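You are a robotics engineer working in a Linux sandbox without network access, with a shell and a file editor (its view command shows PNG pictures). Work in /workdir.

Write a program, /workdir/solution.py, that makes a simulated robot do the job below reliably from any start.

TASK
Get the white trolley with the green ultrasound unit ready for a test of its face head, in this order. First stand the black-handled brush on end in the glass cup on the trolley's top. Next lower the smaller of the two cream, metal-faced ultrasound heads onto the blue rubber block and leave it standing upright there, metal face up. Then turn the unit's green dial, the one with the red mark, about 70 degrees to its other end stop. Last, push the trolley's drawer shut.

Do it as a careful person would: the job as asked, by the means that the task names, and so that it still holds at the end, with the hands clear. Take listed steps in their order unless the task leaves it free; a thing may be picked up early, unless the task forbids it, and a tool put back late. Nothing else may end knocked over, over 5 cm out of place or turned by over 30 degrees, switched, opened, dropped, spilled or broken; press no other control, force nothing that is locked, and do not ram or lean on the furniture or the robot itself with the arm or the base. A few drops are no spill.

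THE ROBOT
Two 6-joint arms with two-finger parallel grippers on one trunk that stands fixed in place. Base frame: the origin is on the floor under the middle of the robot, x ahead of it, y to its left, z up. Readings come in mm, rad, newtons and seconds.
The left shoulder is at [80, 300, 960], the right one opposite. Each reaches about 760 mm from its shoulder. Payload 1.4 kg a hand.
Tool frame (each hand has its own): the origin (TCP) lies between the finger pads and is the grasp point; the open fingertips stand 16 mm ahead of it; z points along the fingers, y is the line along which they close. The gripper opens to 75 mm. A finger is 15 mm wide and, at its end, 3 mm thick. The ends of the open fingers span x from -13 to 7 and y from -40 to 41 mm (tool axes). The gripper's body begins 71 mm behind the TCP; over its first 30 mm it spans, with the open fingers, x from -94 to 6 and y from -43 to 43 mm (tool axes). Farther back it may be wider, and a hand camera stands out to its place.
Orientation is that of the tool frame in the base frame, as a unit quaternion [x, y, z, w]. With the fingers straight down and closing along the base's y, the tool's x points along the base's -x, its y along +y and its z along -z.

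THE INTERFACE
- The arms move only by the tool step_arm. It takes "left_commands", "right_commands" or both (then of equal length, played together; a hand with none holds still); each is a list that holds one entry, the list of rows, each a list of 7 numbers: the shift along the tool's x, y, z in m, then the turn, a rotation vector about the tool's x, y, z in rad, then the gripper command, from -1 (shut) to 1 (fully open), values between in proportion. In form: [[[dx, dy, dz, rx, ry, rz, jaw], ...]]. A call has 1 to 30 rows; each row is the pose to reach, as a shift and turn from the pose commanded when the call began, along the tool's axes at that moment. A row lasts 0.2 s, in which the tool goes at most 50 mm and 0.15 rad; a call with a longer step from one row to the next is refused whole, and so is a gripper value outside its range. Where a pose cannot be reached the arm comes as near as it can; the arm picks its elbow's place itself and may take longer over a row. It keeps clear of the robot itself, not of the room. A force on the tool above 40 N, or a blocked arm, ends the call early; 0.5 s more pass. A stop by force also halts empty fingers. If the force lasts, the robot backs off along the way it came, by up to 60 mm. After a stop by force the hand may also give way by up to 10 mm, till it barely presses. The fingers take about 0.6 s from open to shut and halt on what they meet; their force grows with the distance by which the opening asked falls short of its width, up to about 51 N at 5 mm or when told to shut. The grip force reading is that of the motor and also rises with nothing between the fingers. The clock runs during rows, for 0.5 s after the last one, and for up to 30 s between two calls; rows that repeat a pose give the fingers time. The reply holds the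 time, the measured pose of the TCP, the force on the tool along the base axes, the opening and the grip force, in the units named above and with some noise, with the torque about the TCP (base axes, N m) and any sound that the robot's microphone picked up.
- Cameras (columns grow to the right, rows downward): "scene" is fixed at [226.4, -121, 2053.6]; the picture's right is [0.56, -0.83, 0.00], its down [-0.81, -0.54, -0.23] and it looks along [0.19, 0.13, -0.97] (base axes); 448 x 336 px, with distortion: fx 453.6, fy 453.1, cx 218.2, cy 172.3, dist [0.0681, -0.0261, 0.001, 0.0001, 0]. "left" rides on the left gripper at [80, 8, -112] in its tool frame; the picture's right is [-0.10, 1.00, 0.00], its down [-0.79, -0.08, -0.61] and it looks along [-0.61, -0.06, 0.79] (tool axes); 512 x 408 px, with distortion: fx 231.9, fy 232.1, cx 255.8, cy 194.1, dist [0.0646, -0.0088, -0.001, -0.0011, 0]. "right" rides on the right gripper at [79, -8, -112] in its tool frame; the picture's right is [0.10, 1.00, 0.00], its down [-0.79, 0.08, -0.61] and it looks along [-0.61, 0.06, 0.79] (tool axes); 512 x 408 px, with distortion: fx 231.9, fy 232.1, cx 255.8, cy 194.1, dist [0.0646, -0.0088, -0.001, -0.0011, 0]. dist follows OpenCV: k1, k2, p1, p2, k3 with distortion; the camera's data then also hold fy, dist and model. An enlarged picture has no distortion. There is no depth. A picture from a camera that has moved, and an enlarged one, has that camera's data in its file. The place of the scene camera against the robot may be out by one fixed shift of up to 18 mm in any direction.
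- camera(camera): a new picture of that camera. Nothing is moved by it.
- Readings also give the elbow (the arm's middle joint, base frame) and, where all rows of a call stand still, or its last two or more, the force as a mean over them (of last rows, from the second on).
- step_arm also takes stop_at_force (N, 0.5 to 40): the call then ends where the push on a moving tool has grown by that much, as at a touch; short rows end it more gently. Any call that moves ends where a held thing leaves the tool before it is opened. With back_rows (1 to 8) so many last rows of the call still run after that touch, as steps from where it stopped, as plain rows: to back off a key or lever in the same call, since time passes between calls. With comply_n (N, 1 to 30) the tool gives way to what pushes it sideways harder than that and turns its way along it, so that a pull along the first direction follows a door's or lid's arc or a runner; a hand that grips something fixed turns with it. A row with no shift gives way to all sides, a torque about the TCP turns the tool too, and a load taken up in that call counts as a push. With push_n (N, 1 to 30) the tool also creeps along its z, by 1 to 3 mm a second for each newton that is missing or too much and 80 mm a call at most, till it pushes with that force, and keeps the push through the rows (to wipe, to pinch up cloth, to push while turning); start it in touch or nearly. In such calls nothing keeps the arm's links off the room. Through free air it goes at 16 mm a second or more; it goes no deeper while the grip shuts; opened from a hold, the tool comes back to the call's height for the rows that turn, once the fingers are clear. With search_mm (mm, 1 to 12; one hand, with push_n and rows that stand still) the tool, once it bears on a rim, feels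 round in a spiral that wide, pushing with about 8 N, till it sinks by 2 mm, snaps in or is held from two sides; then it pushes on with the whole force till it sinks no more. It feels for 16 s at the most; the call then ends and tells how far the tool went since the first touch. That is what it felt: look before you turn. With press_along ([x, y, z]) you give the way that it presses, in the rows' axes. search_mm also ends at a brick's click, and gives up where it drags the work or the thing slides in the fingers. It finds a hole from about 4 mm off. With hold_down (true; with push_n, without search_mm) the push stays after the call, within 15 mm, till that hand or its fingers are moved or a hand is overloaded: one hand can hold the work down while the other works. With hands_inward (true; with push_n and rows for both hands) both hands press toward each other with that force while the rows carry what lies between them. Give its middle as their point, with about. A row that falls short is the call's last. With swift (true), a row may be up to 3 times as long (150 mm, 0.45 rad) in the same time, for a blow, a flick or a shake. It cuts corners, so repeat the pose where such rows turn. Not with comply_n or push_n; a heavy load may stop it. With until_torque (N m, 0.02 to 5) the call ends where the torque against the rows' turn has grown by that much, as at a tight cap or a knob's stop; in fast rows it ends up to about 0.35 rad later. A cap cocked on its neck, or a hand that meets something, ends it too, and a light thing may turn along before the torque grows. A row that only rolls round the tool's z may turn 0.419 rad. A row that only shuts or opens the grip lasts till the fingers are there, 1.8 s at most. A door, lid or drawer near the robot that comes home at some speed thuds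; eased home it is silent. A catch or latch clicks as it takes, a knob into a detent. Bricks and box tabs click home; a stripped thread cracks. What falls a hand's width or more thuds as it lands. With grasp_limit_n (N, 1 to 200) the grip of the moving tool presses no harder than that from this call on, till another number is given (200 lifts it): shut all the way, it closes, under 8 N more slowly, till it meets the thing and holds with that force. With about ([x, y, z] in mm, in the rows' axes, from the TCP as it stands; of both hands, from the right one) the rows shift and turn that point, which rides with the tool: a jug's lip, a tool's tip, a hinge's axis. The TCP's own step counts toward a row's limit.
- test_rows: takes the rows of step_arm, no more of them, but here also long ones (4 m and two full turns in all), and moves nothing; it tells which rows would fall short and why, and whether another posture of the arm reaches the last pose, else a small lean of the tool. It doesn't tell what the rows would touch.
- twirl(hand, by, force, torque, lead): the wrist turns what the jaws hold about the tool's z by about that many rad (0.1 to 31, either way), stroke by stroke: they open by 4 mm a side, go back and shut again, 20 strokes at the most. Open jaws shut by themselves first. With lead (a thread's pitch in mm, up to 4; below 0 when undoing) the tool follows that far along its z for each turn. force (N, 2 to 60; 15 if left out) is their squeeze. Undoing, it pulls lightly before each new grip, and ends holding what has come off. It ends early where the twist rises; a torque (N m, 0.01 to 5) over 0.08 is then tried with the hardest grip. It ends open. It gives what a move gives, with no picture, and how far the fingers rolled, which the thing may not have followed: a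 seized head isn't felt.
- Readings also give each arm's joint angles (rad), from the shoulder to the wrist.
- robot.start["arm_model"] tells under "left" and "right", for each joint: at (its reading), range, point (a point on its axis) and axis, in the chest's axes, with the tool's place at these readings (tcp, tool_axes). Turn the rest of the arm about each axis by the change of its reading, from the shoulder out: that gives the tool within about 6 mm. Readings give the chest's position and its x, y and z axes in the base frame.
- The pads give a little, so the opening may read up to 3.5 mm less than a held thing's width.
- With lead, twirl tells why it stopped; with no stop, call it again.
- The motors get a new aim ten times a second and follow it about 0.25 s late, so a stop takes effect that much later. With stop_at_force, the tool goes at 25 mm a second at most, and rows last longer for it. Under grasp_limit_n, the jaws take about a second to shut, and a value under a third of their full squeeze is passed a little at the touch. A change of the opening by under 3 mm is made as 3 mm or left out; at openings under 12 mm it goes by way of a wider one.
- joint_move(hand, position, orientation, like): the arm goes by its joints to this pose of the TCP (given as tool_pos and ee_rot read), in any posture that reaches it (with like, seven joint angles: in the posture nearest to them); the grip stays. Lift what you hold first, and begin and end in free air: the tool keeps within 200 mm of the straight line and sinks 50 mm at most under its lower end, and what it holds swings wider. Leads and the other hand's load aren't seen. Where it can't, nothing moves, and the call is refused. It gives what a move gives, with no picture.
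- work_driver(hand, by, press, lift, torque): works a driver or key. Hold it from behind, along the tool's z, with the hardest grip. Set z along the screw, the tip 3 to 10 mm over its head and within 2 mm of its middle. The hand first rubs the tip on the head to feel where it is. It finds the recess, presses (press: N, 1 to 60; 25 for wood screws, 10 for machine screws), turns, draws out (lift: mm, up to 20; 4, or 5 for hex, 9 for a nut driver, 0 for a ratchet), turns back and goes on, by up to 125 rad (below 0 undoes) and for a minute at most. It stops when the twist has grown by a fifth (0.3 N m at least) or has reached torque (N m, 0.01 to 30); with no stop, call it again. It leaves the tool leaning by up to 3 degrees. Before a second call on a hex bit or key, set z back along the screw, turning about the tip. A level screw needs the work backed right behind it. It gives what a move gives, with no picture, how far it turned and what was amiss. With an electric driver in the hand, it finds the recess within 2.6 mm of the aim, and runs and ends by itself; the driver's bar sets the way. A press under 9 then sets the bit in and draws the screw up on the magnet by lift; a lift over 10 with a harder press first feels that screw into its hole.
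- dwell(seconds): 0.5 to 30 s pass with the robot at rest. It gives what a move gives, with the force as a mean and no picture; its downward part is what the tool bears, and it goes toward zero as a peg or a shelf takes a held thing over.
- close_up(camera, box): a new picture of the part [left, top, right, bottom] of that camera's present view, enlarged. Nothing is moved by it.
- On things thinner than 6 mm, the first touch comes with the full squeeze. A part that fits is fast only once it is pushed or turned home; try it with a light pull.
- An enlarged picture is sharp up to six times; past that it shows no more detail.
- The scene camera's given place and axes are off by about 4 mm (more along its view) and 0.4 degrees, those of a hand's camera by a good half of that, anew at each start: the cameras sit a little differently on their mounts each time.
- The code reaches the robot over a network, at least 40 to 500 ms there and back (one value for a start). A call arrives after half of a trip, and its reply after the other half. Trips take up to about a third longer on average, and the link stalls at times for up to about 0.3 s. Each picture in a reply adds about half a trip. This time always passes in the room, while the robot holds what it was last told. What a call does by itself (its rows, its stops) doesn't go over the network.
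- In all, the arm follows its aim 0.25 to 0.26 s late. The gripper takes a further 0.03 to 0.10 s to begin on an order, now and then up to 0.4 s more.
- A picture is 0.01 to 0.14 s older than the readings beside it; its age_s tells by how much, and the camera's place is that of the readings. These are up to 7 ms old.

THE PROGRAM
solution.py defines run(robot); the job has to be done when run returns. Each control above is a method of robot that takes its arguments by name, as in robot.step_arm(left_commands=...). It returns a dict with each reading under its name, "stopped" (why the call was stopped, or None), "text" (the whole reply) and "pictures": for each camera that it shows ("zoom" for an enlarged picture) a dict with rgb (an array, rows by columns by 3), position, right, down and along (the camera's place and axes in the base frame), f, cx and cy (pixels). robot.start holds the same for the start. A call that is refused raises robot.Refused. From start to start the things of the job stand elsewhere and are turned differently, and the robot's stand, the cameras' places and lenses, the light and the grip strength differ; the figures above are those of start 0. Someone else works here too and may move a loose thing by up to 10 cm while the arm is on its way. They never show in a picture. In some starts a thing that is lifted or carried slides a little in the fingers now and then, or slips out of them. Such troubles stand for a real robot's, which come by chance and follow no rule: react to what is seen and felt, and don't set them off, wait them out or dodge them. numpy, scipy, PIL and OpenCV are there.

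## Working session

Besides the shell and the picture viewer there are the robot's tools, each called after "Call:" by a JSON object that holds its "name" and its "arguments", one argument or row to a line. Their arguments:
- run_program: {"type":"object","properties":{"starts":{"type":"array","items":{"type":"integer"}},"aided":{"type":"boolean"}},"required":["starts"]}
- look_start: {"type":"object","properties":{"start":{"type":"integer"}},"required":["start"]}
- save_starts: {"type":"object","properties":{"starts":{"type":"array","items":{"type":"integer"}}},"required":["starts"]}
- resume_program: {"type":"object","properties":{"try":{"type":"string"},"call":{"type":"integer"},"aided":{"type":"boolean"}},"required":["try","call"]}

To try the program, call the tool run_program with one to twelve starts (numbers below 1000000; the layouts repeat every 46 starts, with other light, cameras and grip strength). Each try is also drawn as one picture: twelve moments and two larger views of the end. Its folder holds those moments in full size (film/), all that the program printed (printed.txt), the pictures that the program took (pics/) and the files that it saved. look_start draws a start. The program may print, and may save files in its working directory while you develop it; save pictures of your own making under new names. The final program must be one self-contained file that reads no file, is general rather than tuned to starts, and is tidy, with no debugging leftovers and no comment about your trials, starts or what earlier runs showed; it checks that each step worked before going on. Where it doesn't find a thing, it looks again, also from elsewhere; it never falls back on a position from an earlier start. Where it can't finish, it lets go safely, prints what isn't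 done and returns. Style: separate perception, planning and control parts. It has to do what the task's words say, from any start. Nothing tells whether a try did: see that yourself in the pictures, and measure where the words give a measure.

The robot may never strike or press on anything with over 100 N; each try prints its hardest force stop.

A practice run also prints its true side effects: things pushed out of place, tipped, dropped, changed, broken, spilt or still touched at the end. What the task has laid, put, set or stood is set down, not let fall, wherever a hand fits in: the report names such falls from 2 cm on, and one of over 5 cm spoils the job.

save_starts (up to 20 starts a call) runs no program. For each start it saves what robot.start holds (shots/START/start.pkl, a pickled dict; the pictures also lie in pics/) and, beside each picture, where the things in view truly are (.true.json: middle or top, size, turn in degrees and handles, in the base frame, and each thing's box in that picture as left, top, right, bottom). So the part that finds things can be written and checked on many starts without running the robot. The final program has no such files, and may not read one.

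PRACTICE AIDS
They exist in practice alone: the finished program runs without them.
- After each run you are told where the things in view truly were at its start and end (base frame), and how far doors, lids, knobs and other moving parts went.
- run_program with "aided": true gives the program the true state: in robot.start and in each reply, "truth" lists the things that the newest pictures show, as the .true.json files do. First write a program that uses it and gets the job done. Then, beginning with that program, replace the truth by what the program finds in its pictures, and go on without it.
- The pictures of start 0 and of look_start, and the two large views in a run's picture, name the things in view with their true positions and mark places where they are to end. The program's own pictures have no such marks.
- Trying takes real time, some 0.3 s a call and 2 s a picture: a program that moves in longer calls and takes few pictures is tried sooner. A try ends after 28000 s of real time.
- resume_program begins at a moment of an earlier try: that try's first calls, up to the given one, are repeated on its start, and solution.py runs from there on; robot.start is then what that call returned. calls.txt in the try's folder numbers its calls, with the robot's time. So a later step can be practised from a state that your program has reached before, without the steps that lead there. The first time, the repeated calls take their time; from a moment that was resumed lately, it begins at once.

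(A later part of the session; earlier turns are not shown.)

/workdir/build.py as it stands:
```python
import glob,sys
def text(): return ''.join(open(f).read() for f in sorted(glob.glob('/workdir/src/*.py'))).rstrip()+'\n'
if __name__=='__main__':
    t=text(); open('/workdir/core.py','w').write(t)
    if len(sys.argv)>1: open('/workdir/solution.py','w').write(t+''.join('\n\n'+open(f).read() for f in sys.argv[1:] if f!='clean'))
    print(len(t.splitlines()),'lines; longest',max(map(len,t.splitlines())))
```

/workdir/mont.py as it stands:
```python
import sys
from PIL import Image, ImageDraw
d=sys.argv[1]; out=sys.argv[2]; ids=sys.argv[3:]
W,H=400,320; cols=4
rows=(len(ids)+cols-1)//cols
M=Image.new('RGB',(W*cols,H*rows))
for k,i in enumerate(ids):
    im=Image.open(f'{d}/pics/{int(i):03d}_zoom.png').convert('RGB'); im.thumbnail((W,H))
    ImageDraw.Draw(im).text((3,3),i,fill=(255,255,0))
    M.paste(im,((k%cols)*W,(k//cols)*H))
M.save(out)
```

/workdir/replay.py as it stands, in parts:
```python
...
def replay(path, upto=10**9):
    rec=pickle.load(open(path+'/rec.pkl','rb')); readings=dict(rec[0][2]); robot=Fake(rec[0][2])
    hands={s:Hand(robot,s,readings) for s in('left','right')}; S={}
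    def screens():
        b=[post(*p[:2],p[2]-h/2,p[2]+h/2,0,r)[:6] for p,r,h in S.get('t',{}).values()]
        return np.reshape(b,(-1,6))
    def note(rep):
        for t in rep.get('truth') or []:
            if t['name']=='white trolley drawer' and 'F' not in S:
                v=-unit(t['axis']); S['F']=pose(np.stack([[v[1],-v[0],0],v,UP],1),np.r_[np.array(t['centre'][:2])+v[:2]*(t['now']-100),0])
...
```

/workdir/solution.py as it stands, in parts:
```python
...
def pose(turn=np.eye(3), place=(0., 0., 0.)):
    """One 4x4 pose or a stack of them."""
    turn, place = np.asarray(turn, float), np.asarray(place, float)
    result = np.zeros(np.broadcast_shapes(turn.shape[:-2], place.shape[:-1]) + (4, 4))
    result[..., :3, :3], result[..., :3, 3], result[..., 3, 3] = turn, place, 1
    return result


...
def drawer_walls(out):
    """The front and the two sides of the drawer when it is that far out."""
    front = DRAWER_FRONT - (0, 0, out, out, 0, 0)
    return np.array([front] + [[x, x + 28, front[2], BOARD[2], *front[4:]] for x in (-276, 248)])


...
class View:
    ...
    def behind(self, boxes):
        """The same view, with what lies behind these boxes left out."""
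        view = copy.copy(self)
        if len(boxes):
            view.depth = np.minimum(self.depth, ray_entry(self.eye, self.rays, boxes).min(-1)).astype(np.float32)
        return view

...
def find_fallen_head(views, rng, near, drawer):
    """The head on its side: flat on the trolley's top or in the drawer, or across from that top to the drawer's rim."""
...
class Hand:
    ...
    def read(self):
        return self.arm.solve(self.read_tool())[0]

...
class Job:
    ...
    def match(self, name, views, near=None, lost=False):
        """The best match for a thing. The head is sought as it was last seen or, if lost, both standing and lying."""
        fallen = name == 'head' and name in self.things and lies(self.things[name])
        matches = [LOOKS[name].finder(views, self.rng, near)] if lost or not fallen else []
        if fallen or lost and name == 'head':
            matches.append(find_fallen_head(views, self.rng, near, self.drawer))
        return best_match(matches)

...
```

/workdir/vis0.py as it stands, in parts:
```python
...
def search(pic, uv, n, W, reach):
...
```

```bash
cd /workdir; for s in 2049 2048; do echo == $s; grep -v "align\|plan_view\|settle\|   pic" runs/066_start$s/log.txt | cut -c1-200 | grep -A4 INJECT; done; echo == 2055; grep -v "align\|plan_view\|settle\|   pic" runs/066_start2055/log.txt | cut -c1-220 | grep -B8 -A62 "left the tool" | head -100
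```

```text
== 2049
[109] INJECT topple
[110]    REPLY stopped in row 16 (left hand): the force on the tool passed its limit at 40 N (the readings are from after the stop); the commanded pose is now the measured one None []
[110]       TRUE face ultrasound head ((-226, -6, 879), -88, 33)
[110] PRINT Setback: the left arm was stopped: stopped in row 16 (left hand): the force on the tool passed its limit at 40 N (the readings are from after the stop); the commanded pose is now the measu
[111]       TRUE face ultrasound head ((-224, -5, 879), -88, 33)
== 2048
[62] INJECT topple
[63]    REPLY stopped in row 18 (left hand): the force on the tool passed its limit at 40 N (the readings are from after the stop); the commanded pose is now the measured one None []
[63]       TRUE face ultrasound head ((-215, -5, 873), -89, 32)
[63] PRINT Setback: the left arm was stopped: stopped in row 18 (left hand): the force on the tool passed its limit at 40 N (the readings are from after the stop); the commanded pose is now the measur
[64]       TRUE face ultrasound head ((-214, -5, 873), -89, 32)
== 2055
[65]       TRUE mask brush ((-252, 261, 976), -115, 108)
[65] travel right at [-260.   227.7 1019.2] miss [-1.8  2.4  8.9] [1.2 0.1 0. ] w8.1 F[-5.2 -5.5 -1.1] dq [-0.2  0.4  1.7 -0.1 -0.1  0. ] 26.9s
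[68] find_held Match(v[-4.27, -0.47, 6.79, -0.51] z891 s[91 32 15 50] f[93 93 17 85] e3815) 
[68] review_hold n3 est [-251.9  258.5  973. ] err [ 0.1 -2.5 -3. ] 
[68] find_cup Match(v[-245.35, 210.37] z765 s[76 57 55] f[85 99 60] e1132) 
[69]       TRUE mask brush ((-154, -13, 1054), 187, 97)
[70]       TRUE mask brush ((48, 6, 816), 190, 34)
[71] travel right at [ 15.8  -8.7 854.5] miss [-0.3 -1.   2. ] [ 0.1  0.3 -0.1] w8.1 F[-4.8 -1.9  0.3] dq [ 0.1 -0.4 -0.1  0.3  0.3 -0.2] 37.1s
[72]    REPLY stopped in row 8 (right hand): the held thing left the tool; the commanded pose is now the measured one None []
[72]       TRUE mask brush ((59, 18, 770), 181, 0)
[72] PRINT Setback: the right arm was stopped: stopped in row 8 (right hand): the held thing left the tool; the commanded pose is now the measured one
[76] find_lying_brush Match(v[20.09, 17.8, 3.16] z770 s[99 99 99 60] f[95 92 99 83] e2726) 
[77] grip (28.0,) right at [ 13.5 -16.4 840.3]  w28.0 F[ 2.7  0.8 -1.3] 5.4s
[79] travel right at [ 16.2   2.1 853.5] miss [-0.2  1.4  1. ] [ 0.2 -0.   0.1] w28.0 F[-1.2 -0.5  0.4] dq [ 0.1  0.   0.2 -0.   0.  -0. ] 4.2s
[80] find_lying_brush Match(v[19.55, 17.76, 3.16] z770 s[79 99 99 63] f[95 92 99 83] e4018) 
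[81] line right at [ 18.8   8.8 802.3] miss [-1.5 -0.8  0.8] [-0.2  0.3  0.1] w28.0 F[-2.7 -2.4  0.8] 4.8s
[82] find_lying_brush Match(v[20.96, 17.48, 3.16] z770 s[71 99 99 57] f[94 94 99 81] e4099) 
[83] line right at [ 22.6  15.7 787.1] miss [-0.6  1.3  5.3] [ 0.3 -0.1  0.1] w28.0 F[-5.7 -2.3  1.9] 3.9s
[84]       TRUE mask brush ((60, 21, 770), 179, 0)
[84] grip (15,) right at [ 23.8  16.5 785.2]  w16.0 F[-5.  -1.6  1.3] 2.6s
[85] line right at [ 23.5  16.7 783.9] miss [0.3 2.3 2. ] [ 0.3 -0.2  0.2] w16.0 F[-0.3  0.5  4.3] 4.4s
[86]       TRUE mask brush ((59, 21, 772), 181, 20)
[86] grip (0, 35) right at [ 22.7  15.4 782.7]  w8.4 F[-5.5 -0.6  3.6] 3.9s
[87]       TRUE mask brush ((54, 4, 833), 181, 19)
[87] line right at [ 17.6  -0.8 846. ] miss [ 0.3 -1.2 -6.5] [-0.8  0.3 -0.1] w8.4 F[-0.1  1.1 -1.8] 6.2s
[87] pinch_brush bd0 Plan(c4.2 clr11 p[ 22.4  12.8 783.8] z[ 16.8  34.  -92.5]) 39.0s
[88]       TRUE mask brush ((-181, -10, 990), 144, 48)
[89]       TRUE mask brush ((-250, 230, 978), 122, 80)
[89] travel right at [-256.1  225.8 1016.2] miss [2.  0.5 5.9] [ 0.6 -0.2 -0.1] w8.4 F[-4.9 -4.6 -0.1] dq [ 0.1 -0.2  0.4  0.1  0.1 -0.3] 24.2s
[92] find_held Match(v[1.99, -0.5, 0.65, 0.03] z890 s[99 18 27 58] f[94 86 99 84] e3436) 2.3s
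[92] review_hold n3 est [-249.2  230.4  974.4] err [ 0.8  0.4 -3.6] 2.4s
[92] find_cup Match(v[-243.97, 210.44] z765 s[75 56 53] f[86 99 60] e1134) 
[93]       TRUE mask brush ((-248, 224, 867), 124, 81)
[93] line right at [-254.   217.6  902.8] miss [-0.6 -0.6  2.1] [-0.1  0.2  0.2] w8.4 F[-1.2 -0.1  2. ] 15.3s
[94]       TRUE mask brush ((-252, 230, 853), 124, 73)
[94] grip (28.0,) right at [-254.   217.6  902.8]  w28.4 F[-1.1 -0.6  1.3] 2.7s
[98] find_standing_brush Match(v[6.83, -14.92, -10.13, 14.51] z774 s[88 99 99 61] f[45 86 97 72] e3753) 2.3s
[100] find_head Match(v[-271.77, 257.02] z765 s[70 83 85] f[50 68 57] e380) 
[101] travel right at [-236.7  -34.4  976.7] miss [ 0.7  0.2 -0.3] [ 0.2 -0.2  0. ] w28.4 F[2.8 4.3 0.4] dq [-0.   0.1 -0.3 -0.4  0.2 -0.1] 5.6s
[104] find_head Match(v[-189.52, 11.51] z765 s[ 99  99 133] f[99 94 60] e2361) 
[104] plan_head Move(c0.2 left Plan(c0.1 clr17 p[-192.6    9.8  871.1] z[ 49.7  28.7 -81.9]) Plan(c0.1 clr19 p[-276.7   82.2  968.5] z[ 55.4  14.8 -81.9])) 
[105] travel right at [  -8.3 -407.5 1042.4] miss [-0.7  2.2 -0.3] [0.  0.2 0.1] w28.4 F[3.1 0.  1.3] dq [-0.5 -0.2 -0.1  0.1  0.  -0.4] 7.8s
[106] grip (70.0,) left at [-607.5  171.9 1040.1]  w70.0 F[ 1.  -0.1 -0.4] 2.1s
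[107] travel left at [-236.5  -14.9  933.8] miss [-1.8 -0.3 -6.9] [-0.2  0.7  0. ] w70.0 F[0.  0.9 1.4] dq [-0.1  0.4  0.7  0.5 -0.2  0.1] 8.7s
[108] find_head Match(v[-189.64, 11.73] z765 s[ 99  99 122] f[99 97 58] e3194) 
[111] line left at [-212.9   -2.4  903.5] miss [ 0.6 -0.3 -2. ] [-0.2  0.5 -0.1] w70.0 F[-0.1  0.1 -2.6] 6.8s
[112] find_head Match(v[-190.43, 11.85] z765 s[ 99  99 115] f[99 94 56] e3318) 
[114] line left at [-191.4    9.9  871.9] miss [ 2.1 -0.2  0.8] [ 0.  -0.2 -0.2] w70.0 F[-4.8  3.2  0. ] 6.0s
[115]       TRUE face ultrasound head ((-190, 10, 834), -90, 0)
[115] grip (0, 35) left at [-191.2   10.   872.2]  w48.2 F[-4.2  3.4  0.5] 3.7s
[116]       TRUE face ultrasound head ((-189, 12, 892), -93, 1)
[116] line left at [-189.6   13.1  930.4] miss [ 1.6  3.1 -3.7] [ 0.  -0.4  0.1] w47.7 F[-4.1  3.3 -5.1] 5.5s
[117]       TRUE face ultrasound head ((-188, 13, 892), -93, 1)
[117] find_held Match(v[2.26, 0.44, 1.82, 0.01] z822 s[94 70 63] f[99 94 62] e2080) 
[117] review_hold n1 est [-188.7   13.9  891.3] err [-0.7  0.9 -0.7] 
[117] INJECT topple
[117] PRINT Setback: the left arm cannot go straight there
[118] grip (0,) left at [-189.4   12.7  930.5]  w47.7 F[-0.5  0.6 -3.8] 4.7s
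[119]       TRUE face ultrasound head ((-186, 13, 897), -93, 1)
[119] line left at [-187.    14.3  934.8] miss [ 2.4  1.6 -1.1] [-0.1 -0.5  0.2] w47.7 F[-0.2 -0.2 -3.5] 3.6s
[120] find_held Match(v[-1.06, -0.4, 0.2, 0.01] z827 s[95 69 65] f[99 94 62] e2064) 
[120] review_hold n1 est [-184.9   15.1  895.7] err [ 1.1  2.1 -1.3] 
[121]       TRUE face ultrasound head ((-183, 15, 899), -93, 2)
[121] line left at [-184.5   14.6  936.9] miss [2.5 0.5 0.9] [-0.3 -0.5  0. ] w47.7 F[ 1.3  0.3 -2.3] 4.2s
[122]       TRUE face ultrasound head ((-231, 94, 893), -93, 1)
[123]       TRUE face ultrasound head ((-231, 94, 897), -93, 2)
[123] line left at [-232.5   94.3  934.6] miss [ 1.4  1.3 -1.5] [ 0.1 -0.1 -0.1] w47.7 F[ 4.3 -0.4 -3.1] 9.4s
[124] travel right at [-78.8 -66.4 986.6] miss [1.  0.8 2.6] [ 0.6 -0.4 -0.1] w28.4 F[-3.6  0.7 -0.8] dq [-0.1 -0.4 -0.1  0.5  0.   0.2] 7.7s
[127] find_held Match(v[2.05, 0.82, -0.91, -0.02] z828 s[94 67 96] f[95 78 66] e4316) 
[127] review_hold n2 est [-232.3   95.7  896.6] err [-1.3  1.7 -0.4] 
[127] find_block Match(v[-229.97, 95.31, -0.01] z765 s[90] f[96] e2785) 
[127] review_head off 1.6 lean 1.1 6.5s
[128]       TRUE face ultrasound head ((-231, 95, 875), -93, 3)
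```

```bash
cd /workdir && cat > t85.py <<'EOF'
import glob, re, os
from replay import *
n=0
for f in sorted(glob.glob('runs/*/log.txt'))[::-1]:
    d=os.path.dirname(f)
    if not os.path.exists(d+'/rec.pkl') or d.startswith('runs/065'): continue
    L=open(f).read().splitlines(); out=100; hit=None
    for l in L:
        m=re.search(r'TRUE white trolley drawer ([-\d.]+)',l)
        if m: out=float(m.group(1))
        m=re.match(r'\[(\d+)\] find_fallen_head .* e(\d+)',l)
        if m and int(m.group(2))>1800: hit=(int(m.group(1)),l); break
    if not hit: continue
    try:
        vs=[(k,v) for k,nm,v,e in replay(d,hit[0]) if k>hit[0]-3]
        ks=[k for k,_ in vs]; vs=[v for k,v in vs if all(j in ks for j in range(k,hit[0]+1))]
        vs=[v.behind(drawer_walls(out)) for v in vs]
        m=find_fallen_head(vs,np.random.default_rng(0),None,out)
        print(d,out,hit[1][:110],'\n   now',m.values.round(2),m.pose[2,3].round(),(m.fit*100).astype(int),round(m.score),flush=True)
        n+=1
    except Exception as e: print(d,'ERR',repr(e)[:100])
    if n>=4: break
EOF
timeout 400 python t85.py; python build.py clean && cmp solution.py good_v4.py
```

```text
runs/025_start161 100.4 [120] find_fallen_head Match(v[-159.83, -16.71, 0.06] z665 s[ 99  99 119] f[97 77 58] e2634) 5.6s 
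   now [-1.5989e+02 -1.6660e+01  7.0000e-02] 665.0 [97 77 58] 2502
runs/022_start101 100.2 [104] find_fallen_head Match(v[-34.74, -79.76, 6.32] z665 s[ 99  99 101] f[91 58 66] e2767) 9.5s 
   now [-3.441e+01 -7.895e+01  3.000e-02] 665.0 [91 58 65] 2794
2276 lines; longest 120
```

Call:
{"name": "run_program", "arguments": {
  "starts": [2060,2061,2062,2063,2064,2065,2066,2067,2068,2069,2070,2071]
}}

```text
start 2060: the program ran to its end; ended at 275 s after 131 calls; force stops 0; side effects: none; picture: runs/067_start2060/film.png
truly, at the start (base frame, mm): mask brush middle [574.0, -178.0, 770.0], turned -39.0 degrees; stick cup middle [491.0, 173.0, 810.0], turned 47.0 degrees; face ultrasound head middle [421.0, -30.0, 834.0], turned 139.0 degrees; test block middle [410.0, 99.0, 783.0], turned -135.0 degrees; ultrasound unit head dial middle [660.0, -217.0, 853.0], turned to 0.0 degrees (shut 0.0, open 70.0); white trolley drawer middle [505.0, -131.0, 671.0], slid to 100.0 (shut 0.0, open 270.0); lip wands box middle [548.0, 244.0, 796.0], turned -45.0 degrees; ultrasound unit start button middle [578.0, -122.0, 857.0], slid to -0.0 (shut 0.0, open 2.0); ultrasound unit power button middle [479.0, -23.0, 857.0], slid to -0.0 (shut 0.0, open 2.0); gel pad sachet middle [556.0, -191.0, 651.0], turned -42.0 degrees; gel pad sachet middle [489.0, -124.0, 651.0], turned -46.0 degrees; ultrasound unit cord middle [687.0, 255.0, 763.0]; gel pad sachet middle [624.0, -259.0, 651.0], turned -42.0 degrees; eye shield middle [426.0, 32.0, 654.0], turned -49.0 degrees; body ultrasound head middle [598.0, 124.0, 1106.0], turned -135.0 degrees; eye shield middle [379.0, -18.0, 654.0], turned -41.0 degrees
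truly, at the end (base frame, mm): mask brush middle [505.0, 185.0, 850.0], turned 44.0 degrees; stick cup middle [491.0, 173.0, 810.0], turned 47.0 degrees; face ultrasound head middle [413.0, 96.0, 870.0], turned 108.0 degrees; test block middle [410.0, 99.0, 783.0], turned -135.0 degrees; ultrasound unit head dial middle [660.0, -217.0, 853.0], turned to 70.0 degrees (shut 0.0, open 70.0); white trolley drawer middle [576.0, -61.0, 671.0], slid to 0.0 (shut 0.0, open 270.0); lip wands box middle [548.0, 244.0, 796.0], turned -45.0 degrees; body ultrasound head middle [598.0, 124.0, 1106.0], turned -135.0 degrees
truly, parts that move: ultrasound unit head dial turns from 0 (shut) to 70 (open) degrees: 0 at the start, 0 to 70 on the way, 70 at the end; white trolley drawer slides from 0 (shut) to 270 (open) mm: 100 at the start, 0 to 100 on the way, 0 at the end; ultrasound unit start button slides from 0 (shut) to 2 (open) mm: -0 at the start, -0 to -0 on the way, -0 at the end; ultrasound unit power button slides from 0 (shut) to 2 (open) mm: -0 at the start, -0 to -0 on the way, -0 at the end
The job is done.

start 2061: the program ran to its end; ended at 333 s after 137 calls; force stops 0; side effects: none; picture: runs/067_start2061/film.png
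truly, at the start (base frame, mm): mask brush middle [546.0, -87.0, 770.0], turned -45.0 degrees; stick cup middle [506.0, 240.0, 810.0], turned -143.0 degrees; face ultrasound head middle [378.0, 81.0, 834.0], turned -135.0 degrees; test block middle [410.0, 170.0, 783.0], turned -135.0 degrees; ultrasound unit head dial middle [660.0, -146.0, 853.0], turned to 0.0 degrees (shut 0.0, open 70.0); white trolley drawer middle [505.0, -61.0, 671.0], slid to 100.0 (shut 0.0, open 270.0); lip wands box middle [548.0, 315.0, 796.0], turned -45.0 degrees; ultrasound unit power button middle [479.0, 48.0, 857.0], slid to -0.0 (shut 0.0, open 2.0); ultrasound unit start button middle [578.0, -51.0, 857.0], slid to -0.0 (shut 0.0, open 2.0); ultrasound unit cord middle [687.0, 326.0, 763.0]; eye shield middle [426.0, 103.0, 654.0], turned -49.0 degrees; body ultrasound head middle [598.0, 194.0, 1106.0], turned -135.0 degrees; gel pad sachet middle [556.0, -120.0, 651.0], turned -42.0 degrees; gel pad sachet middle [624.0, -188.0, 651.0], turned -42.0 degrees; gel pad sachet middle [489.0, -53.0, 651.0], turned -46.0 degrees; eye shield middle [379.0, 53.0, 654.0], turned -41.0 degrees
truly, at the end (base frame, mm): mask brush middle [502.0, 259.0, 848.0], turned 97.0 degrees; stick cup middle [506.0, 240.0, 810.0], turned -143.0 degrees; face ultrasound head middle [407.0, 170.0, 870.0], turned -150.0 degrees; test block middle [410.0, 170.0, 783.0], turned -135.0 degrees; ultrasound unit head dial middle [660.0, -146.0, 853.0], turned to 70.0 degrees (shut 0.0, open 70.0); white trolley drawer middle [576.0, 10.0, 671.0], slid to 0.0 (shut 0.0, open 270.0); lip wands box middle [548.0, 315.0, 796.0], turned -45.0 degrees; body ultrasound head middle [598.0, 194.0, 1106.0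], turned -135.0 degrees
truly, parts that move: ultrasound unit head dial turns from 0 (shut) to 70 (open) degrees: 0 at the start, 0 to 70 on the way, 70 at the end; white trolley drawer slides from 0 (shut) to 270 (open) mm: 100 at the start, 0 to 100 on the way, 0 at the end; ultrasound unit power button slides from 0 (shut) to 2 (open) mm: -0 at the start, -0 to -0 on the way, -0 at the end; ultrasound unit start button slides from 0 (shut) to 2 (open) mm: -0 at the start, -0 to -0 on the way, -0 at the end
The job is done.

start 2062: the program ran to its end; ended at 263 s after 135 calls; force stops 0; side effects: none; picture: runs/067_start2062/film.png
truly, at the start (base frame, mm): mask brush middle [546.0, -157.0, 770.0], turned -45.0 degrees; stick cup middle [490.0, 152.0, 810.0], turned 137.0 degrees; face ultrasound head middle [437.0, -34.0, 834.0], turned 127.0 degrees; test block middle [410.0, 99.0, 783.0], turned -135.0 degrees; ultrasound unit head dial middle [660.0, -217.0, 853.0], turned to 0.0 degrees (shut 0.0, open 70.0); white trolley drawer middle [505.0, -131.0, 671.0], slid to 100.0 (shut 0.0, open 270.0); lip wands box middle [548.0, 244.0, 796.0], turned -45.0 degrees; ultrasound unit start button middle [578.0, -122.0, 857.0], slid to -0.0 (shut 0.0, open 2.0); ultrasound unit power button middle [479.0, -23.0, 857.0], slid to -0.0 (shut 0.0, open 2.0); gel pad sachet middle [556.0, -191.0, 651.0], turned -42.0 degrees; gel pad sachet middle [489.0, -124.0, 651.0], turned -46.0 degrees; ultrasound unit cord middle [687.0, 255.0, 763.0]; gel pad sachet middle [624.0, -259.0, 651.0], turned -42.0 degrees; eye shield middle [426.0, 32.0, 654.0], turned -49.0 degrees; body ultrasound head middle [598.0, 124.0, 1106.0], turned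 -135.0 degrees; eye shield middle [379.0, -18.0, 654.0], turned -41.0 degrees
truly, at the end (base frame, mm): mask brush middle [506.0, 163.0, 850.0], turned 41.0 degrees; stick cup middle [490.0, 152.0, 810.0], turned 137.0 degrees; face ultrasound head middle [406.0, 103.0, 870.0], turned 82.0 degrees; test block middle [410.0, 99.0, 783.0], turned -135.0 degrees; ultrasound unit head dial middle [660.0, -217.0, 853.0], turned to 70.0 degrees (shut 0.0, open 70.0); white trolley drawer middle [576.0, -61.0, 671.0], slid to 0.0 (shut 0.0, open 270.0); lip wands box middle [548.0, 244.0, 796.0], turned -45.0 degrees
truly, parts that move: ultrasound unit head dial turns from 0 (shut) to 70 (open) degrees: 0 at the start, 0 to 70 on the way, 70 at the end; white trolley drawer slides from 0 (shut) to 270 (open) mm: 100 at the start, 0 to 100 on the way, 0 at the end; ultrasound unit start button slides from 0 (shut) to 2 (open) mm: -0 at the start, -0 to -0 on the way, -0 at the end; ultrasound unit power button slides from 0 (shut) to 2 (open) mm: -0 at the start, -0 to -0 on the way, -0 at the end
The job is done.

start 2063: the program ran to its end; ended at 281 s after 133 calls; force stops 0; side effects: none; picture: runs/067_start2063/film.png
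truly, at the start (base frame, mm): mask brush middle [543.0, -63.0, 770.0], turned 137.0 degrees; stick cup middle [494.0, 233.0, 810.0], turned -47.0 degrees; face ultrasound head middle [444.0, 30.0, 834.0], turned -132.0 degrees; test block middle [410.0, 170.0, 783.0], turned -135.0 degrees; ultrasound unit head dial middle [660.0, -146.0, 853.0], turned to 0.0 degrees (shut 0.0, open 70.0); white trolley drawer middle [505.0, -61.0, 671.0], slid to 100.0 (shut 0.0, open 270.0); lip wands box middle [548.0, 315.0, 796.0], turned -45.0 degrees; ultrasound unit power button middle [479.0, 48.0, 857.0], slid to -0.0 (shut 0.0, open 2.0); eye shield middle [426.0, 103.0, 654.0], turned -49.0 degrees; ultrasound unit start button middle [578.0, -51.0, 857.0], slid to -0.0 (shut 0.0, open 2.0); ultrasound unit cord middle [687.0, 326.0, 763.0]; body ultrasound head middle [598.0, 194.0, 1106.0], turned -135.0 degrees; gel pad sachet middle [556.0, -120.0, 651.0], turned -42.0 degrees; eye shield middle [379.0, 53.0, 654.0], turned -41.0 degrees; gel pad sachet middle [624.0, -188.0, 651.0], turned -42.0 degrees; gel pad sachet middle [489.0, -53.0, 651.0], turned -46.0 degrees
truly, at the end (base frame, mm): mask brush middle [509.0, 245.0, 849.0], turned 45.0 degrees; stick cup middle [494.0, 233.0, 810.0], turned -47.0 degrees; face ultrasound head middle [408.0, 170.0, 870.0], turned -132.0 degrees; test block middle [410.0, 170.0, 783.0], turned -135.0 degrees; ultrasound unit head dial middle [660.0, -146.0, 853.0], turned to 70.0 degrees (shut 0.0, open 70.0); white trolley drawer middle [576.0, 10.0, 671.0], slid to 0.0 (shut 0.0, open 270.0); lip wands box middle [548.0, 315.0, 796.0], turned -45.0 degrees
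truly, parts that move: ultrasound unit head dial turns from 0 (shut) to 70 (open) degrees: 0 at the start, 0 to 70 on the way, 70 at the end; white trolley drawer slides from 0 (shut) to 270 (open) mm: 100 at the start, 0 to 100 on the way, 0 at the end; ultrasound unit power button slides from 0 (shut) to 2 (open) mm: -0 at the start, -0 to -0 on the way, -0 at the end; ultrasound unit start button slides from 0 (shut) to 2 (open) mm: -0 at the start, -0 to -0 on the way, -0 at the end
The job is done.

start 2064: the program ran to its end; ended at 649 s after 281 calls; force stops 0; side effects: none; picture: runs/067_start2064/film.png
truly, at the start (base frame, mm): mask brush middle [538.0, -59.0, 770.0], turned 143.0 degrees; stick cup middle [494.0, 240.0, 810.0], turned 74.0 degrees; face ultrasound head middle [378.0, 81.0, 834.0], turned -135.0 degrees; test block middle [410.0, 170.0, 783.0], turned -135.0 degrees; ultrasound unit head dial middle [660.0, -146.0, 853.0], turned to 0.0 degrees (shut 0.0, open 70.0); white trolley drawer middle [505.0, -61.0, 671.0], slid to 100.0 (shut 0.0, open 270.0); lip wands box middle [548.0, 315.0, 796.0], turned -45.0 degrees; ultrasound unit power button middle [479.0, 48.0, 857.0], slid to -0.0 (shut 0.0, open 2.0); eye shield middle [426.0, 103.0, 654.0], turned -49.0 degrees; ultrasound unit start button middle [578.0, -51.0, 857.0], slid to -0.0 (shut 0.0, open 2.0); ultrasound unit cord middle [687.0, 326.0, 763.0]; body ultrasound head middle [598.0, 194.0, 1106.0], turned -135.0 degrees; gel pad sachet middle [556.0, -120.0, 651.0], turned -42.0 degrees; eye shield middle [379.0, 53.0, 654.0], turned -41.0 degrees; gel pad sachet middle [624.0, -188.0, 651.0], turned -42.0 degrees; gel pad sachet middle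 [489.0, -53.0, 651.0], turned -46.0 degrees
truly, at the end (base frame, mm): mask brush middle [616.0, -3.0, 770.0], turned 140.0 degrees; stick cup middle [494.0, 240.0, 810.0], turned 74.0 degrees; face ultrasound head middle [378.0, 81.0, 834.0], turned -135.0 degrees; test block middle [410.0, 170.0, 783.0], turned -135.0 degrees; ultrasound unit head dial middle [660.0, -146.0, 853.0], turned to 0.0 degrees (shut 0.0, open 70.0); white trolley drawer middle [434.0, -132.0, 671.0], slid to 201.0 (shut 0.0, open 270.0); lip wands box middle [548.0, 315.0, 796.0], turned -45.0 degrees; body ultrasound head middle [598.0, 194.0, 1106.0], turned -135.0 degrees
truly, parts that move: ultrasound unit head dial turns from 0 (shut) to 70 (open) degrees: 0 at the start, 0 to 0 on the way, 0 at the end; white trolley drawer slides from 0 (shut) to 270 (open) mm: 100 at the start, 100 to 201 on the way, 201 at the end; ultrasound unit power button slides from 0 (shut) to 2 (open) mm: -0 at the start, -0 to -0 on the way, -0 at the end; ultrasound unit start button slides from 0 (shut) to 2 (open) mm: -0 at the start, -0 to -0 on the way, -0 at the end
Setback: the brush is not where it was
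Stopped: the brush was not found. Not done: stand the brush in the cup; set the face head on the block; turn the dial; shut the drawer; see that it all still holds

start 2065: the program ran to its end; ended at 266 s after 131 calls; force stops 0; side effects: none; picture: runs/067_start2065/film.png
truly, at the start (base frame, mm): mask brush middle [527.0, -82.0, 770.0], turned -45.0 degrees; stick cup middle [513.0, 223.0, 810.0], turned 46.0 degrees; face ultrasound head middle [414.0, 46.0, 834.0], turned -135.0 degrees; test block middle [445.0, 134.0, 783.0], turned -135.0 degrees; ultrasound unit head dial middle [695.0, -181.0, 853.0], turned to 0.0 degrees (shut 0.0, open 70.0); white trolley drawer middle [540.0, -96.0, 671.0], slid to 100.0 (shut 0.0, open 270.0); lip wands box middle [583.0, 279.0, 796.0], turned -45.0 degrees; ultrasound unit start button middle [614.0, -86.0, 857.0], slid to -0.0 (shut 0.0, open 2.0); ultrasound unit power button middle [515.0, 13.0, 857.0], slid to -0.0 (shut 0.0, open 2.0); eye shield middle [461.0, 67.0, 654.0], turned -49.0 degrees; gel pad sachet middle [592.0, -156.0, 651.0], turned -42.0 degrees; gel pad sachet middle [525.0, -88.0, 651.0], turned -46.0 degrees; gel pad sachet middle [659.0, -223.0, 651.0], turned -42.0 degrees; eye shield middle [415.0, 18.0, 654.0], turned -41.0 degrees; body ultrasound head middle [633.0, 159.0, 1106.0], turned -135.0 degrees; ultrasound unit middle [707.0, 7.0, 979.0], turned -45.0 degrees
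truly, at the end (base frame, mm): mask brush middle [527.0, 210.0, 849.0], turned -40.0 degrees; stick cup middle [513.0, 223.0, 810.0], turned 46.0 degrees; face ultrasound head middle [448.0, 134.0, 870.0], turned -150.0 degrees; test block middle [445.0, 134.0, 783.0], turned -135.0 degrees; ultrasound unit head dial middle [695.0, -181.0, 853.0], turned to 69.7 degrees (shut 0.0, open 70.0); white trolley drawer middle [611.0, -25.0, 671.0], slid to 0.0 (shut 0.0, open 270.0); lip wands box middle [583.0, 279.0, 796.0], turned -45.0 degrees
truly, parts that move: ultrasound unit head dial turns from 0 (shut) to 70 (open) degrees: 0 at the start, 0 to 70 on the way, 69.7 at the end; white trolley drawer slides from 0 (shut) to 270 (open) mm: 100 at the start, 0 to 100 on the way, 0 at the end; ultrasound unit start button slides from 0 (shut) to 2 (open) mm: -0 at the start, -0 to -0 on the way, -0 at the end; ultrasound unit power button slides from 0 (shut) to 2 (open) mm: -0 at the start, -0 to -0 on the way, -0 at the end
The job is done.

start 2066: the program ran to its end; ended at 292 s after 122 calls; force stops 0; side effects: none; picture: runs/067_start2066/film.png
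truly, at the start (base frame, mm): mask brush middle [502.0, -33.0, 770.0], turned 138.0 degrees; stick cup middle [489.0, 250.0, 810.0], turned 42.0 degrees; face ultrasound head middle [349.0, 103.0, 834.0], turned 44.0 degrees; test block middle [410.0, 170.0, 783.0], turned -135.0 degrees; ultrasound unit head dial middle [660.0, -146.0, 853.0], turned to 0.0 degrees (shut 0.0, open 70.0); white trolley drawer middle [505.0, -61.0, 671.0], slid to 100.0 (shut 0.0, open 270.0); lip wands box middle [548.0, 315.0, 796.0], turned -45.0 degrees; ultrasound unit power button middle [479.0, 48.0, 857.0], slid to -0.0 (shut 0.0, open 2.0); eye shield middle [426.0, 103.0, 654.0], turned -49.0 degrees; ultrasound unit start button middle [578.0, -51.0, 857.0], slid to -0.0 (shut 0.0, open 2.0); ultrasound unit cord middle [687.0, 326.0, 763.0]; body ultrasound head middle [598.0, 194.0, 1106.0], turned -135.0 degrees; gel pad sachet middle [556.0, -120.0, 651.0], turned -42.0 degrees; eye shield middle [379.0, 53.0, 654.0], turned -41.0 degrees; gel pad sachet middle [624.0, -188.0, 651.0], turned -42.0 degrees; gel pad sachet middle [489.0, -53.0, 651.0], turned -46.0 degrees
truly, at the end (base frame, mm): mask brush middle [497.0, 247.0, 857.0], turned 25.0 degrees; stick cup middle [489.0, 250.0, 810.0], turned 42.0 degrees; face ultrasound head middle [408.0, 166.0, 870.0], turned 44.0 degrees; test block middle [410.0, 170.0, 783.0], turned -135.0 degrees; ultrasound unit head dial middle [660.0, -146.0, 853.0], turned to 70.0 degrees (shut 0.0, open 70.0); white trolley drawer middle [576.0, 10.0, 671.0], slid to 0.0 (shut 0.0, open 270.0); lip wands box middle [548.0, 315.0, 796.0], turned -45.0 degrees; body ultrasound head middle [598.0, 194.0, 1106.0], turned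 -135.0 degrees
truly, parts that move: ultrasound unit head dial turns from 0 (shut) to 70 (open) degrees: 0 at the start, 0 to 70 on the way, 70 at the end; white trolley drawer slides from 0 (shut) to 270 (open) mm: 100 at the start, 0 to 100 on the way, 0 at the end; ultrasound unit power button slides from 0 (shut) to 2 (open) mm: -0 at the start, -0 to -0 on the way, -0 at the end; ultrasound unit start button slides from 0 (shut) to 2 (open) mm: -0 at the start, -0 to -0 on the way, -0 at the end
The job is done.

start 2067: the program ran to its end; ended at 291 s after 130 calls; force stops 0; side effects: none; picture: runs/067_start2067/film.png
truly, at the start (base frame, mm): mask brush middle [582.0, -107.0, 770.0], turned 127.0 degrees; stick cup middle [477.0, 251.0, 810.0], turned -135.0 degrees; face ultrasound head middle [423.0, 30.0, 834.0], turned -44.0 degrees; test block middle [410.0, 170.0, 783.0], turned -135.0 degrees; ultrasound unit head dial middle [660.0, -146.0, 853.0], turned to 0.0 degrees (shut 0.0, open 70.0); white trolley drawer middle [505.0, -61.0, 671.0], slid to 100.0 (shut 0.0, open 270.0); lip wands box middle [548.0, 315.0, 796.0], turned -45.0 degrees; ultrasound unit power button middle [479.0, 48.0, 857.0], slid to -0.0 (shut 0.0, open 2.0); eye shield middle [426.0, 103.0, 654.0], turned -49.0 degrees; ultrasound unit start button middle [578.0, -51.0, 857.0], slid to -0.0 (shut 0.0, open 2.0); ultrasound unit cord middle [687.0, 326.0, 763.0]; body ultrasound head middle [598.0, 194.0, 1106.0], turned -135.0 degrees; gel pad sachet middle [556.0, -120.0, 651.0], turned -42.0 degrees; eye shield middle [379.0, 53.0, 654.0], turned -41.0 degrees; gel pad sachet middle [624.0, -188.0, 651.0], turned -42.0 degrees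; gel pad sachet middle [489.0, -53.0, 651.0], turned -46.0 degrees
truly, at the end (base frame, mm): mask brush middle [487.0, 267.0, 850.0], turned 49.0 degrees; stick cup middle [478.0, 251.0, 810.0], turned -135.0 degrees; face ultrasound head middle [410.0, 169.0, 870.0], turned -75.0 degrees; test block middle [410.0, 170.0, 783.0], turned -135.0 degrees; ultrasound unit head dial middle [660.0, -146.0, 853.0], turned to 69.6 degrees (shut 0.0, open 70.0); white trolley drawer middle [576.0, 10.0, 671.0], slid to 0.0 (shut 0.0, open 270.0); lip wands box middle [548.0, 315.0, 796.0], turned -45.0 degrees; body ultrasound head middle [598.0, 194.0, 1106.0], turned -135.0 degrees
truly, parts that move: ultrasound unit head dial turns from 0 (shut) to 70 (open) degrees: 0 at the start, 0 to 70 on the way, 69.6 at the end; white trolley drawer slides from 0 (shut) to 270 (open) mm: 100 at the start, 0 to 100 on the way, 0 at the end; ultrasound unit power button slides from 0 (shut) to 2 (open) mm: -0 at the start, -0 to -0 on the way, -0 at the end; ultrasound unit start button slides from 0 (shut) to 2 (open) mm: -0 at the start, -0 to -0 on the way, -0 at the end
The job is done.

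start 2068: the program ran to its end; ended at 294 s after 158 calls; force stops 0; side effects: none; picture: runs/067_start2068/film.png
truly, at the start (base frame, mm): mask brush middle [629.0, -169.0, 770.0], turned -30.0 degrees; stick cup middle [513.0, 216.0, 810.0], turned -135.0 degrees; face ultrasound head middle [479.0, -14.0, 834.0], turned -25.0 degrees; test block middle [445.0, 134.0, 783.0], turned -135.0 degrees; ultrasound unit head dial middle [695.0, -181.0, 853.0], turned to 0.0 degrees (shut 0.0, open 70.0); white trolley drawer middle [540.0, -96.0, 671.0], slid to 100.0 (shut 0.0, open 270.0); lip wands box middle [583.0, 279.0, 796.0], turned -45.0 degrees; ultrasound unit start button middle [614.0, -86.0, 857.0], slid to -0.0 (shut 0.0, open 2.0); ultrasound unit power button middle [515.0, 13.0, 857.0], slid to -0.0 (shut 0.0, open 2.0); gel pad sachet middle [592.0, -156.0, 651.0], turned -42.0 degrees; eye shield middle [461.0, 67.0, 654.0], turned -49.0 degrees; gel pad sachet middle [525.0, -88.0, 651.0], turned -46.0 degrees; ultrasound unit cord middle [722.0, 291.0, 763.0]; gel pad sachet middle [659.0, -223.0, 651.0], turned -42.0 degrees; body ultrasound head middle [633.0, 159.0, 1106.0], turned -135.0 degrees; eye shield middle [415.0, 18.0, 654.0], turned -41.0 degrees
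truly, at the end (base frame, mm): mask brush middle [526.0, 229.0, 850.0], turned 44.0 degrees; stick cup middle [513.0, 216.0, 810.0], turned -135.0 degrees; face ultrasound head middle [442.0, 131.0, 870.0], turned -40.0 degrees; test block middle [445.0, 134.0, 783.0], turned -135.0 degrees; ultrasound unit head dial middle [695.0, -181.0, 853.0], turned to 70.0 degrees (shut 0.0, open 70.0); white trolley drawer middle [611.0, -25.0, 671.0], slid to 0.0 (shut 0.0, open 270.0); lip wands box middle [583.0, 279.0, 796.0], turned -45.0 degrees
truly, parts that move: ultrasound unit head dial turns from 0 (shut) to 70 (open) degrees: 0 at the start, 0 to 70 on the way, 70 at the end; white trolley drawer slides from 0 (shut) to 270 (open) mm: 100 at the start, 0 to 100 on the way, 0 at the end; ultrasound unit start button slides from 0 (shut) to 2 (open) mm: -0 at the start, -0 to -0 on the way, -0 at the end; ultrasound unit power button slides from 0 (shut) to 2 (open) mm: -0 at the start, -0 to -0 on the way, -0 at the end
Setback: the right arm was stopped: stopped in row 9 (right hand): the held thing left the tool; the commanded pose is now the measured one
The job is done.

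start 2069: the program ran to its end; ended at 257 s after 126 calls; force stops 0; side effects: none; picture: runs/067_start2069/film.png
truly, at the start (base frame, mm): mask brush middle [546.0, -87.0, 770.0], turned -45.0 degrees; stick cup middle [481.0, 262.0, 810.0], turned 150.0 degrees; face ultrasound head middle [425.0, 32.0, 834.0], turned 62.0 degrees; test block middle [410.0, 170.0, 783.0], turned -135.0 degrees; ultrasound unit head dial middle [660.0, -146.0, 853.0], turned to 0.0 degrees (shut 0.0, open 70.0); white trolley drawer middle [505.0, -61.0, 671.0], slid to 100.0 (shut 0.0, open 270.0); lip wands box middle [548.0, 315.0, 796.0], turned -45.0 degrees; ultrasound unit power button middle [479.0, 48.0, 857.0], slid to -0.0 (shut 0.0, open 2.0); eye shield middle [426.0, 103.0, 654.0], turned -49.0 degrees; ultrasound unit start button middle [578.0, -51.0, 857.0], slid to -0.0 (shut 0.0, open 2.0); ultrasound unit cord middle [687.0, 326.0, 763.0]; body ultrasound head middle [598.0, 194.0, 1106.0], turned -135.0 degrees; gel pad sachet middle [556.0, -120.0, 651.0], turned -42.0 degrees; eye shield middle [379.0, 53.0, 654.0], turned -41.0 degrees; gel pad sachet middle [624.0, -188.0, 651.0], turned -42.0 degrees; gel pad sachet middle [489.0, -53.0, 651.0], turned -46.0 degrees
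truly, at the end (base frame, mm): mask brush middle [494.0, 275.0, 851.0], turned 52.0 degrees; stick cup middle [481.0, 262.0, 810.0], turned 150.0 degrees; face ultrasound head middle [409.0, 170.0, 870.0], turned 31.0 degrees; test block middle [410.0, 170.0, 783.0], turned -135.0 degrees; ultrasound unit head dial middle [660.0, -146.0, 853.0], turned to 70.0 degrees (shut 0.0, open 70.0); white trolley drawer middle [576.0, 10.0, 671.0], slid to 0.0 (shut 0.0, open 270.0); lip wands box middle [548.0, 315.0, 796.0], turned -45.0 degrees; body ultrasound head middle [598.0, 194.0, 1106.0], turned -135.0 degrees
truly, parts that move: ultrasound unit head dial turns from 0 (shut) to 70 (open) degrees: 0 at the start, 0 to 70 on the way, 70 at the end; white trolley drawer slides from 0 (shut) to 270 (open) mm: 100 at the start, 0 to 100 on the way, 0 at the end; ultrasound unit power button slides from 0 (shut) to 2 (open) mm: -0 at the start, -0 to -0 on the way, -0 at the end; ultrasound unit start button slides from 0 (shut) to 2 (open) mm: -0 at the start, -0 to -0 on the way, -0 at the end
The job is done.

start 2070: the program ran to its end; ended at 290 s after 129 calls; force stops 0; side effects: none; picture: runs/067_start2070/film.png
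truly, at the start (base frame, mm): mask brush middle [591.0, -117.0, 770.0], turned 139.0 degrees; stick cup middle [477.0, 251.0, 810.0], turned -135.0 degrees; face ultrasound head middle [378.0, 81.0, 834.0], turned -135.0 degrees; test block middle [410.0, 170.0, 783.0], turned -135.0 degrees; ultrasound unit head dial middle [660.0, -146.0, 853.0], turned to 0.0 degrees (shut 0.0, open 70.0); white trolley drawer middle [505.0, -61.0, 671.0], slid to 100.0 (shut 0.0, open 270.0); lip wands box middle [548.0, 315.0, 796.0], turned -45.0 degrees; ultrasound unit power button middle [479.0, 48.0, 857.0], slid to -0.0 (shut 0.0, open 2.0); ultrasound unit start button middle [578.0, -51.0, 857.0], slid to -0.0 (shut 0.0, open 2.0); eye shield middle [426.0, 103.0, 654.0], turned -49.0 degrees; ultrasound unit cord middle [687.0, 326.0, 763.0]; body ultrasound head middle [598.0, 194.0, 1106.0], turned -135.0 degrees; gel pad sachet middle [556.0, -120.0, 651.0], turned -42.0 degrees; eye shield middle [379.0, 53.0, 654.0], turned -41.0 degrees; gel pad sachet middle [624.0, -188.0, 651.0], turned -42.0 degrees; gel pad sachet middle [489.0, -53.0, 651.0], turned -46.0 degrees
truly, at the end (base frame, mm): mask brush middle [469.0, 269.0, 853.0], turned 120.0 degrees; stick cup middle [477.0, 251.0, 810.0], turned -135.0 degrees; face ultrasound head middle [406.0, 168.0, 870.0], turned -150.0 degrees; test block middle [410.0, 170.0, 783.0], turned -135.0 degrees; ultrasound unit head dial middle [660.0, -146.0, 853.0], turned to 70.0 degrees (shut 0.0, open 70.0); white trolley drawer middle [576.0, 10.0, 671.0], slid to 0.0 (shut 0.0, open 270.0); lip wands box middle [548.0, 315.0, 796.0], turned -45.0 degrees; body ultrasound head middle [598.0, 194.0, 1106.0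], turned -135.0 degrees
truly, parts that move: ultrasound unit head dial turns from 0 (shut) to 70 (open) degrees: 0 at the start, 0 to 70 on the way, 70 at the end; white trolley drawer slides from 0 (shut) to 270 (open) mm: 100 at the start, 0 to 100 on the way, 0 at the end; ultrasound unit power button slides from 0 (shut) to 2 (open) mm: -0 at the start, -0 to -0 on the way, -0 at the end; ultrasound unit start button slides from 0 (shut) to 2 (open) mm: -0 at the start, -0 to -0 on the way, -0 at the end
The job is done.

start 2071: the program ran to its end; ended at 258 s after 121 calls; force stops 0; side effects: none; picture: runs/067_start2071/film.png
truly, at the start (base frame, mm): mask brush middle [605.0, -142.0, 770.0], turned -58.0 degrees; stick cup middle [477.0, 251.0, 810.0], turned -135.0 degrees; face ultrasound head middle [378.0, 81.0, 834.0], turned -135.0 degrees; test block middle [410.0, 170.0, 783.0], turned -135.0 degrees; ultrasound unit head dial middle [660.0, -146.0, 853.0], turned to 0.0 degrees (shut 0.0, open 70.0); white trolley drawer middle [505.0, -61.0, 671.0], slid to 100.0 (shut 0.0, open 270.0); lip wands box middle [548.0, 315.0, 796.0], turned -45.0 degrees; ultrasound unit power button middle [479.0, 48.0, 857.0], slid to -0.0 (shut 0.0, open 2.0); eye shield middle [426.0, 103.0, 654.0], turned -49.0 degrees; ultrasound unit start button middle [578.0, -51.0, 857.0], slid to -0.0 (shut 0.0, open 2.0); ultrasound unit cord middle [687.0, 326.0, 763.0]; body ultrasound head middle [598.0, 194.0, 1106.0], turned -135.0 degrees; gel pad sachet middle [556.0, -120.0, 651.0], turned -42.0 degrees; eye shield middle [379.0, 53.0, 654.0], turned -41.0 degrees; gel pad sachet middle [624.0, -188.0, 651.0], turned -42.0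 degrees; gel pad sachet middle [489.0, -53.0, 651.0], turned -46.0 degrees
truly, at the end (base frame, mm): mask brush middle [498.0, 251.0, 853.0], turned -2.0 degrees; stick cup middle [478.0, 251.0, 810.0], turned -135.0 degrees; face ultrasound head middle [407.0, 170.0, 870.0], turned -150.0 degrees; test block middle [410.0, 170.0, 783.0], turned -135.0 degrees; ultrasound unit head dial middle [660.0, -146.0, 853.0], turned to 70.0 degrees (shut 0.0, open 70.0); white trolley drawer middle [576.0, 10.0, 671.0], slid to 0.0 (shut 0.0, open 270.0); lip wands box middle [548.0, 315.0, 796.0], turned -45.0 degrees; body ultrasound head middle [598.0, 194.0, 1106.0], turned -135.0 degrees
truly, parts that move: ultrasound unit head dial turns from 0 (shut) to 70 (open) degrees: 0 at the start, 0 to 70 on the way, 70 at the end; white trolley drawer slides from 0 (shut) to 270 (open) mm: 100 at the start, 0 to 100 on the way, 0 at the end; ultrasound unit power button slides from 0 (shut) to 2 (open) mm: -0 at the start, -0 to -0 on the way, -0 at the end; ultrasound unit start button slides from 0 (shut) to 2 (open) mm: -0 at the start, -0 to -0 on the way, -0 at the end
The job is done.
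```

```bash
cd /workdir && python - <<'EOF'
import numpy as np
o=np.array([505,-61.]); v=np.array([1,1])/2**.5; u=np.array([1,-1])/2**.5
for p in ([538,-59],[616,-3]): print('brush in trolley frame', ((p-o)@u).round(), ((p-o)@v).round())
EOF
ls runs/067_start2068/pics | grep zoom.png | cut -c1-3 | tr '\n' ' '; echo; python mont.py runs/067_start2068 /tmp/m1.png $(ls runs/067_start2068/pics | grep zoom.png | cut -c1-3 | sed 's/^0*//' | sed -n '16,79p' | awk 'NR%4==0'); cmp solution.py good_v4.py && grep -n -i "start [0-9]\|trial\|debug\|earlier run\|truth\|pickle\|open(" solution.py; grep -n "print(" solution.py
```

```text
brush in trolley frame 22.0 25.0
brush in trolley frame 37.0 120.0
003 004 011 013 016 020 023 026 027 029 030 032 033 034 035 037 038 042 047 062 063 064 068 070 079 080 081 086 089 099 100 101 107 108 109 110 111 115 117 122 128 129 130 133 135 138 139 140 141 142 143 152 159 160 161 162 163 164 165 167 168 169 177 178 179 180 181 182 183 184 185 186 
2253:                print(f'Setback: {setback}')
2268:        print('The job is done.')
2270:        print(f'Stopped: {trouble}. Not done:', '; '.join(name for name, _ in steps))
2276:        print(f'The hands could not be cleared: {trouble}')
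```

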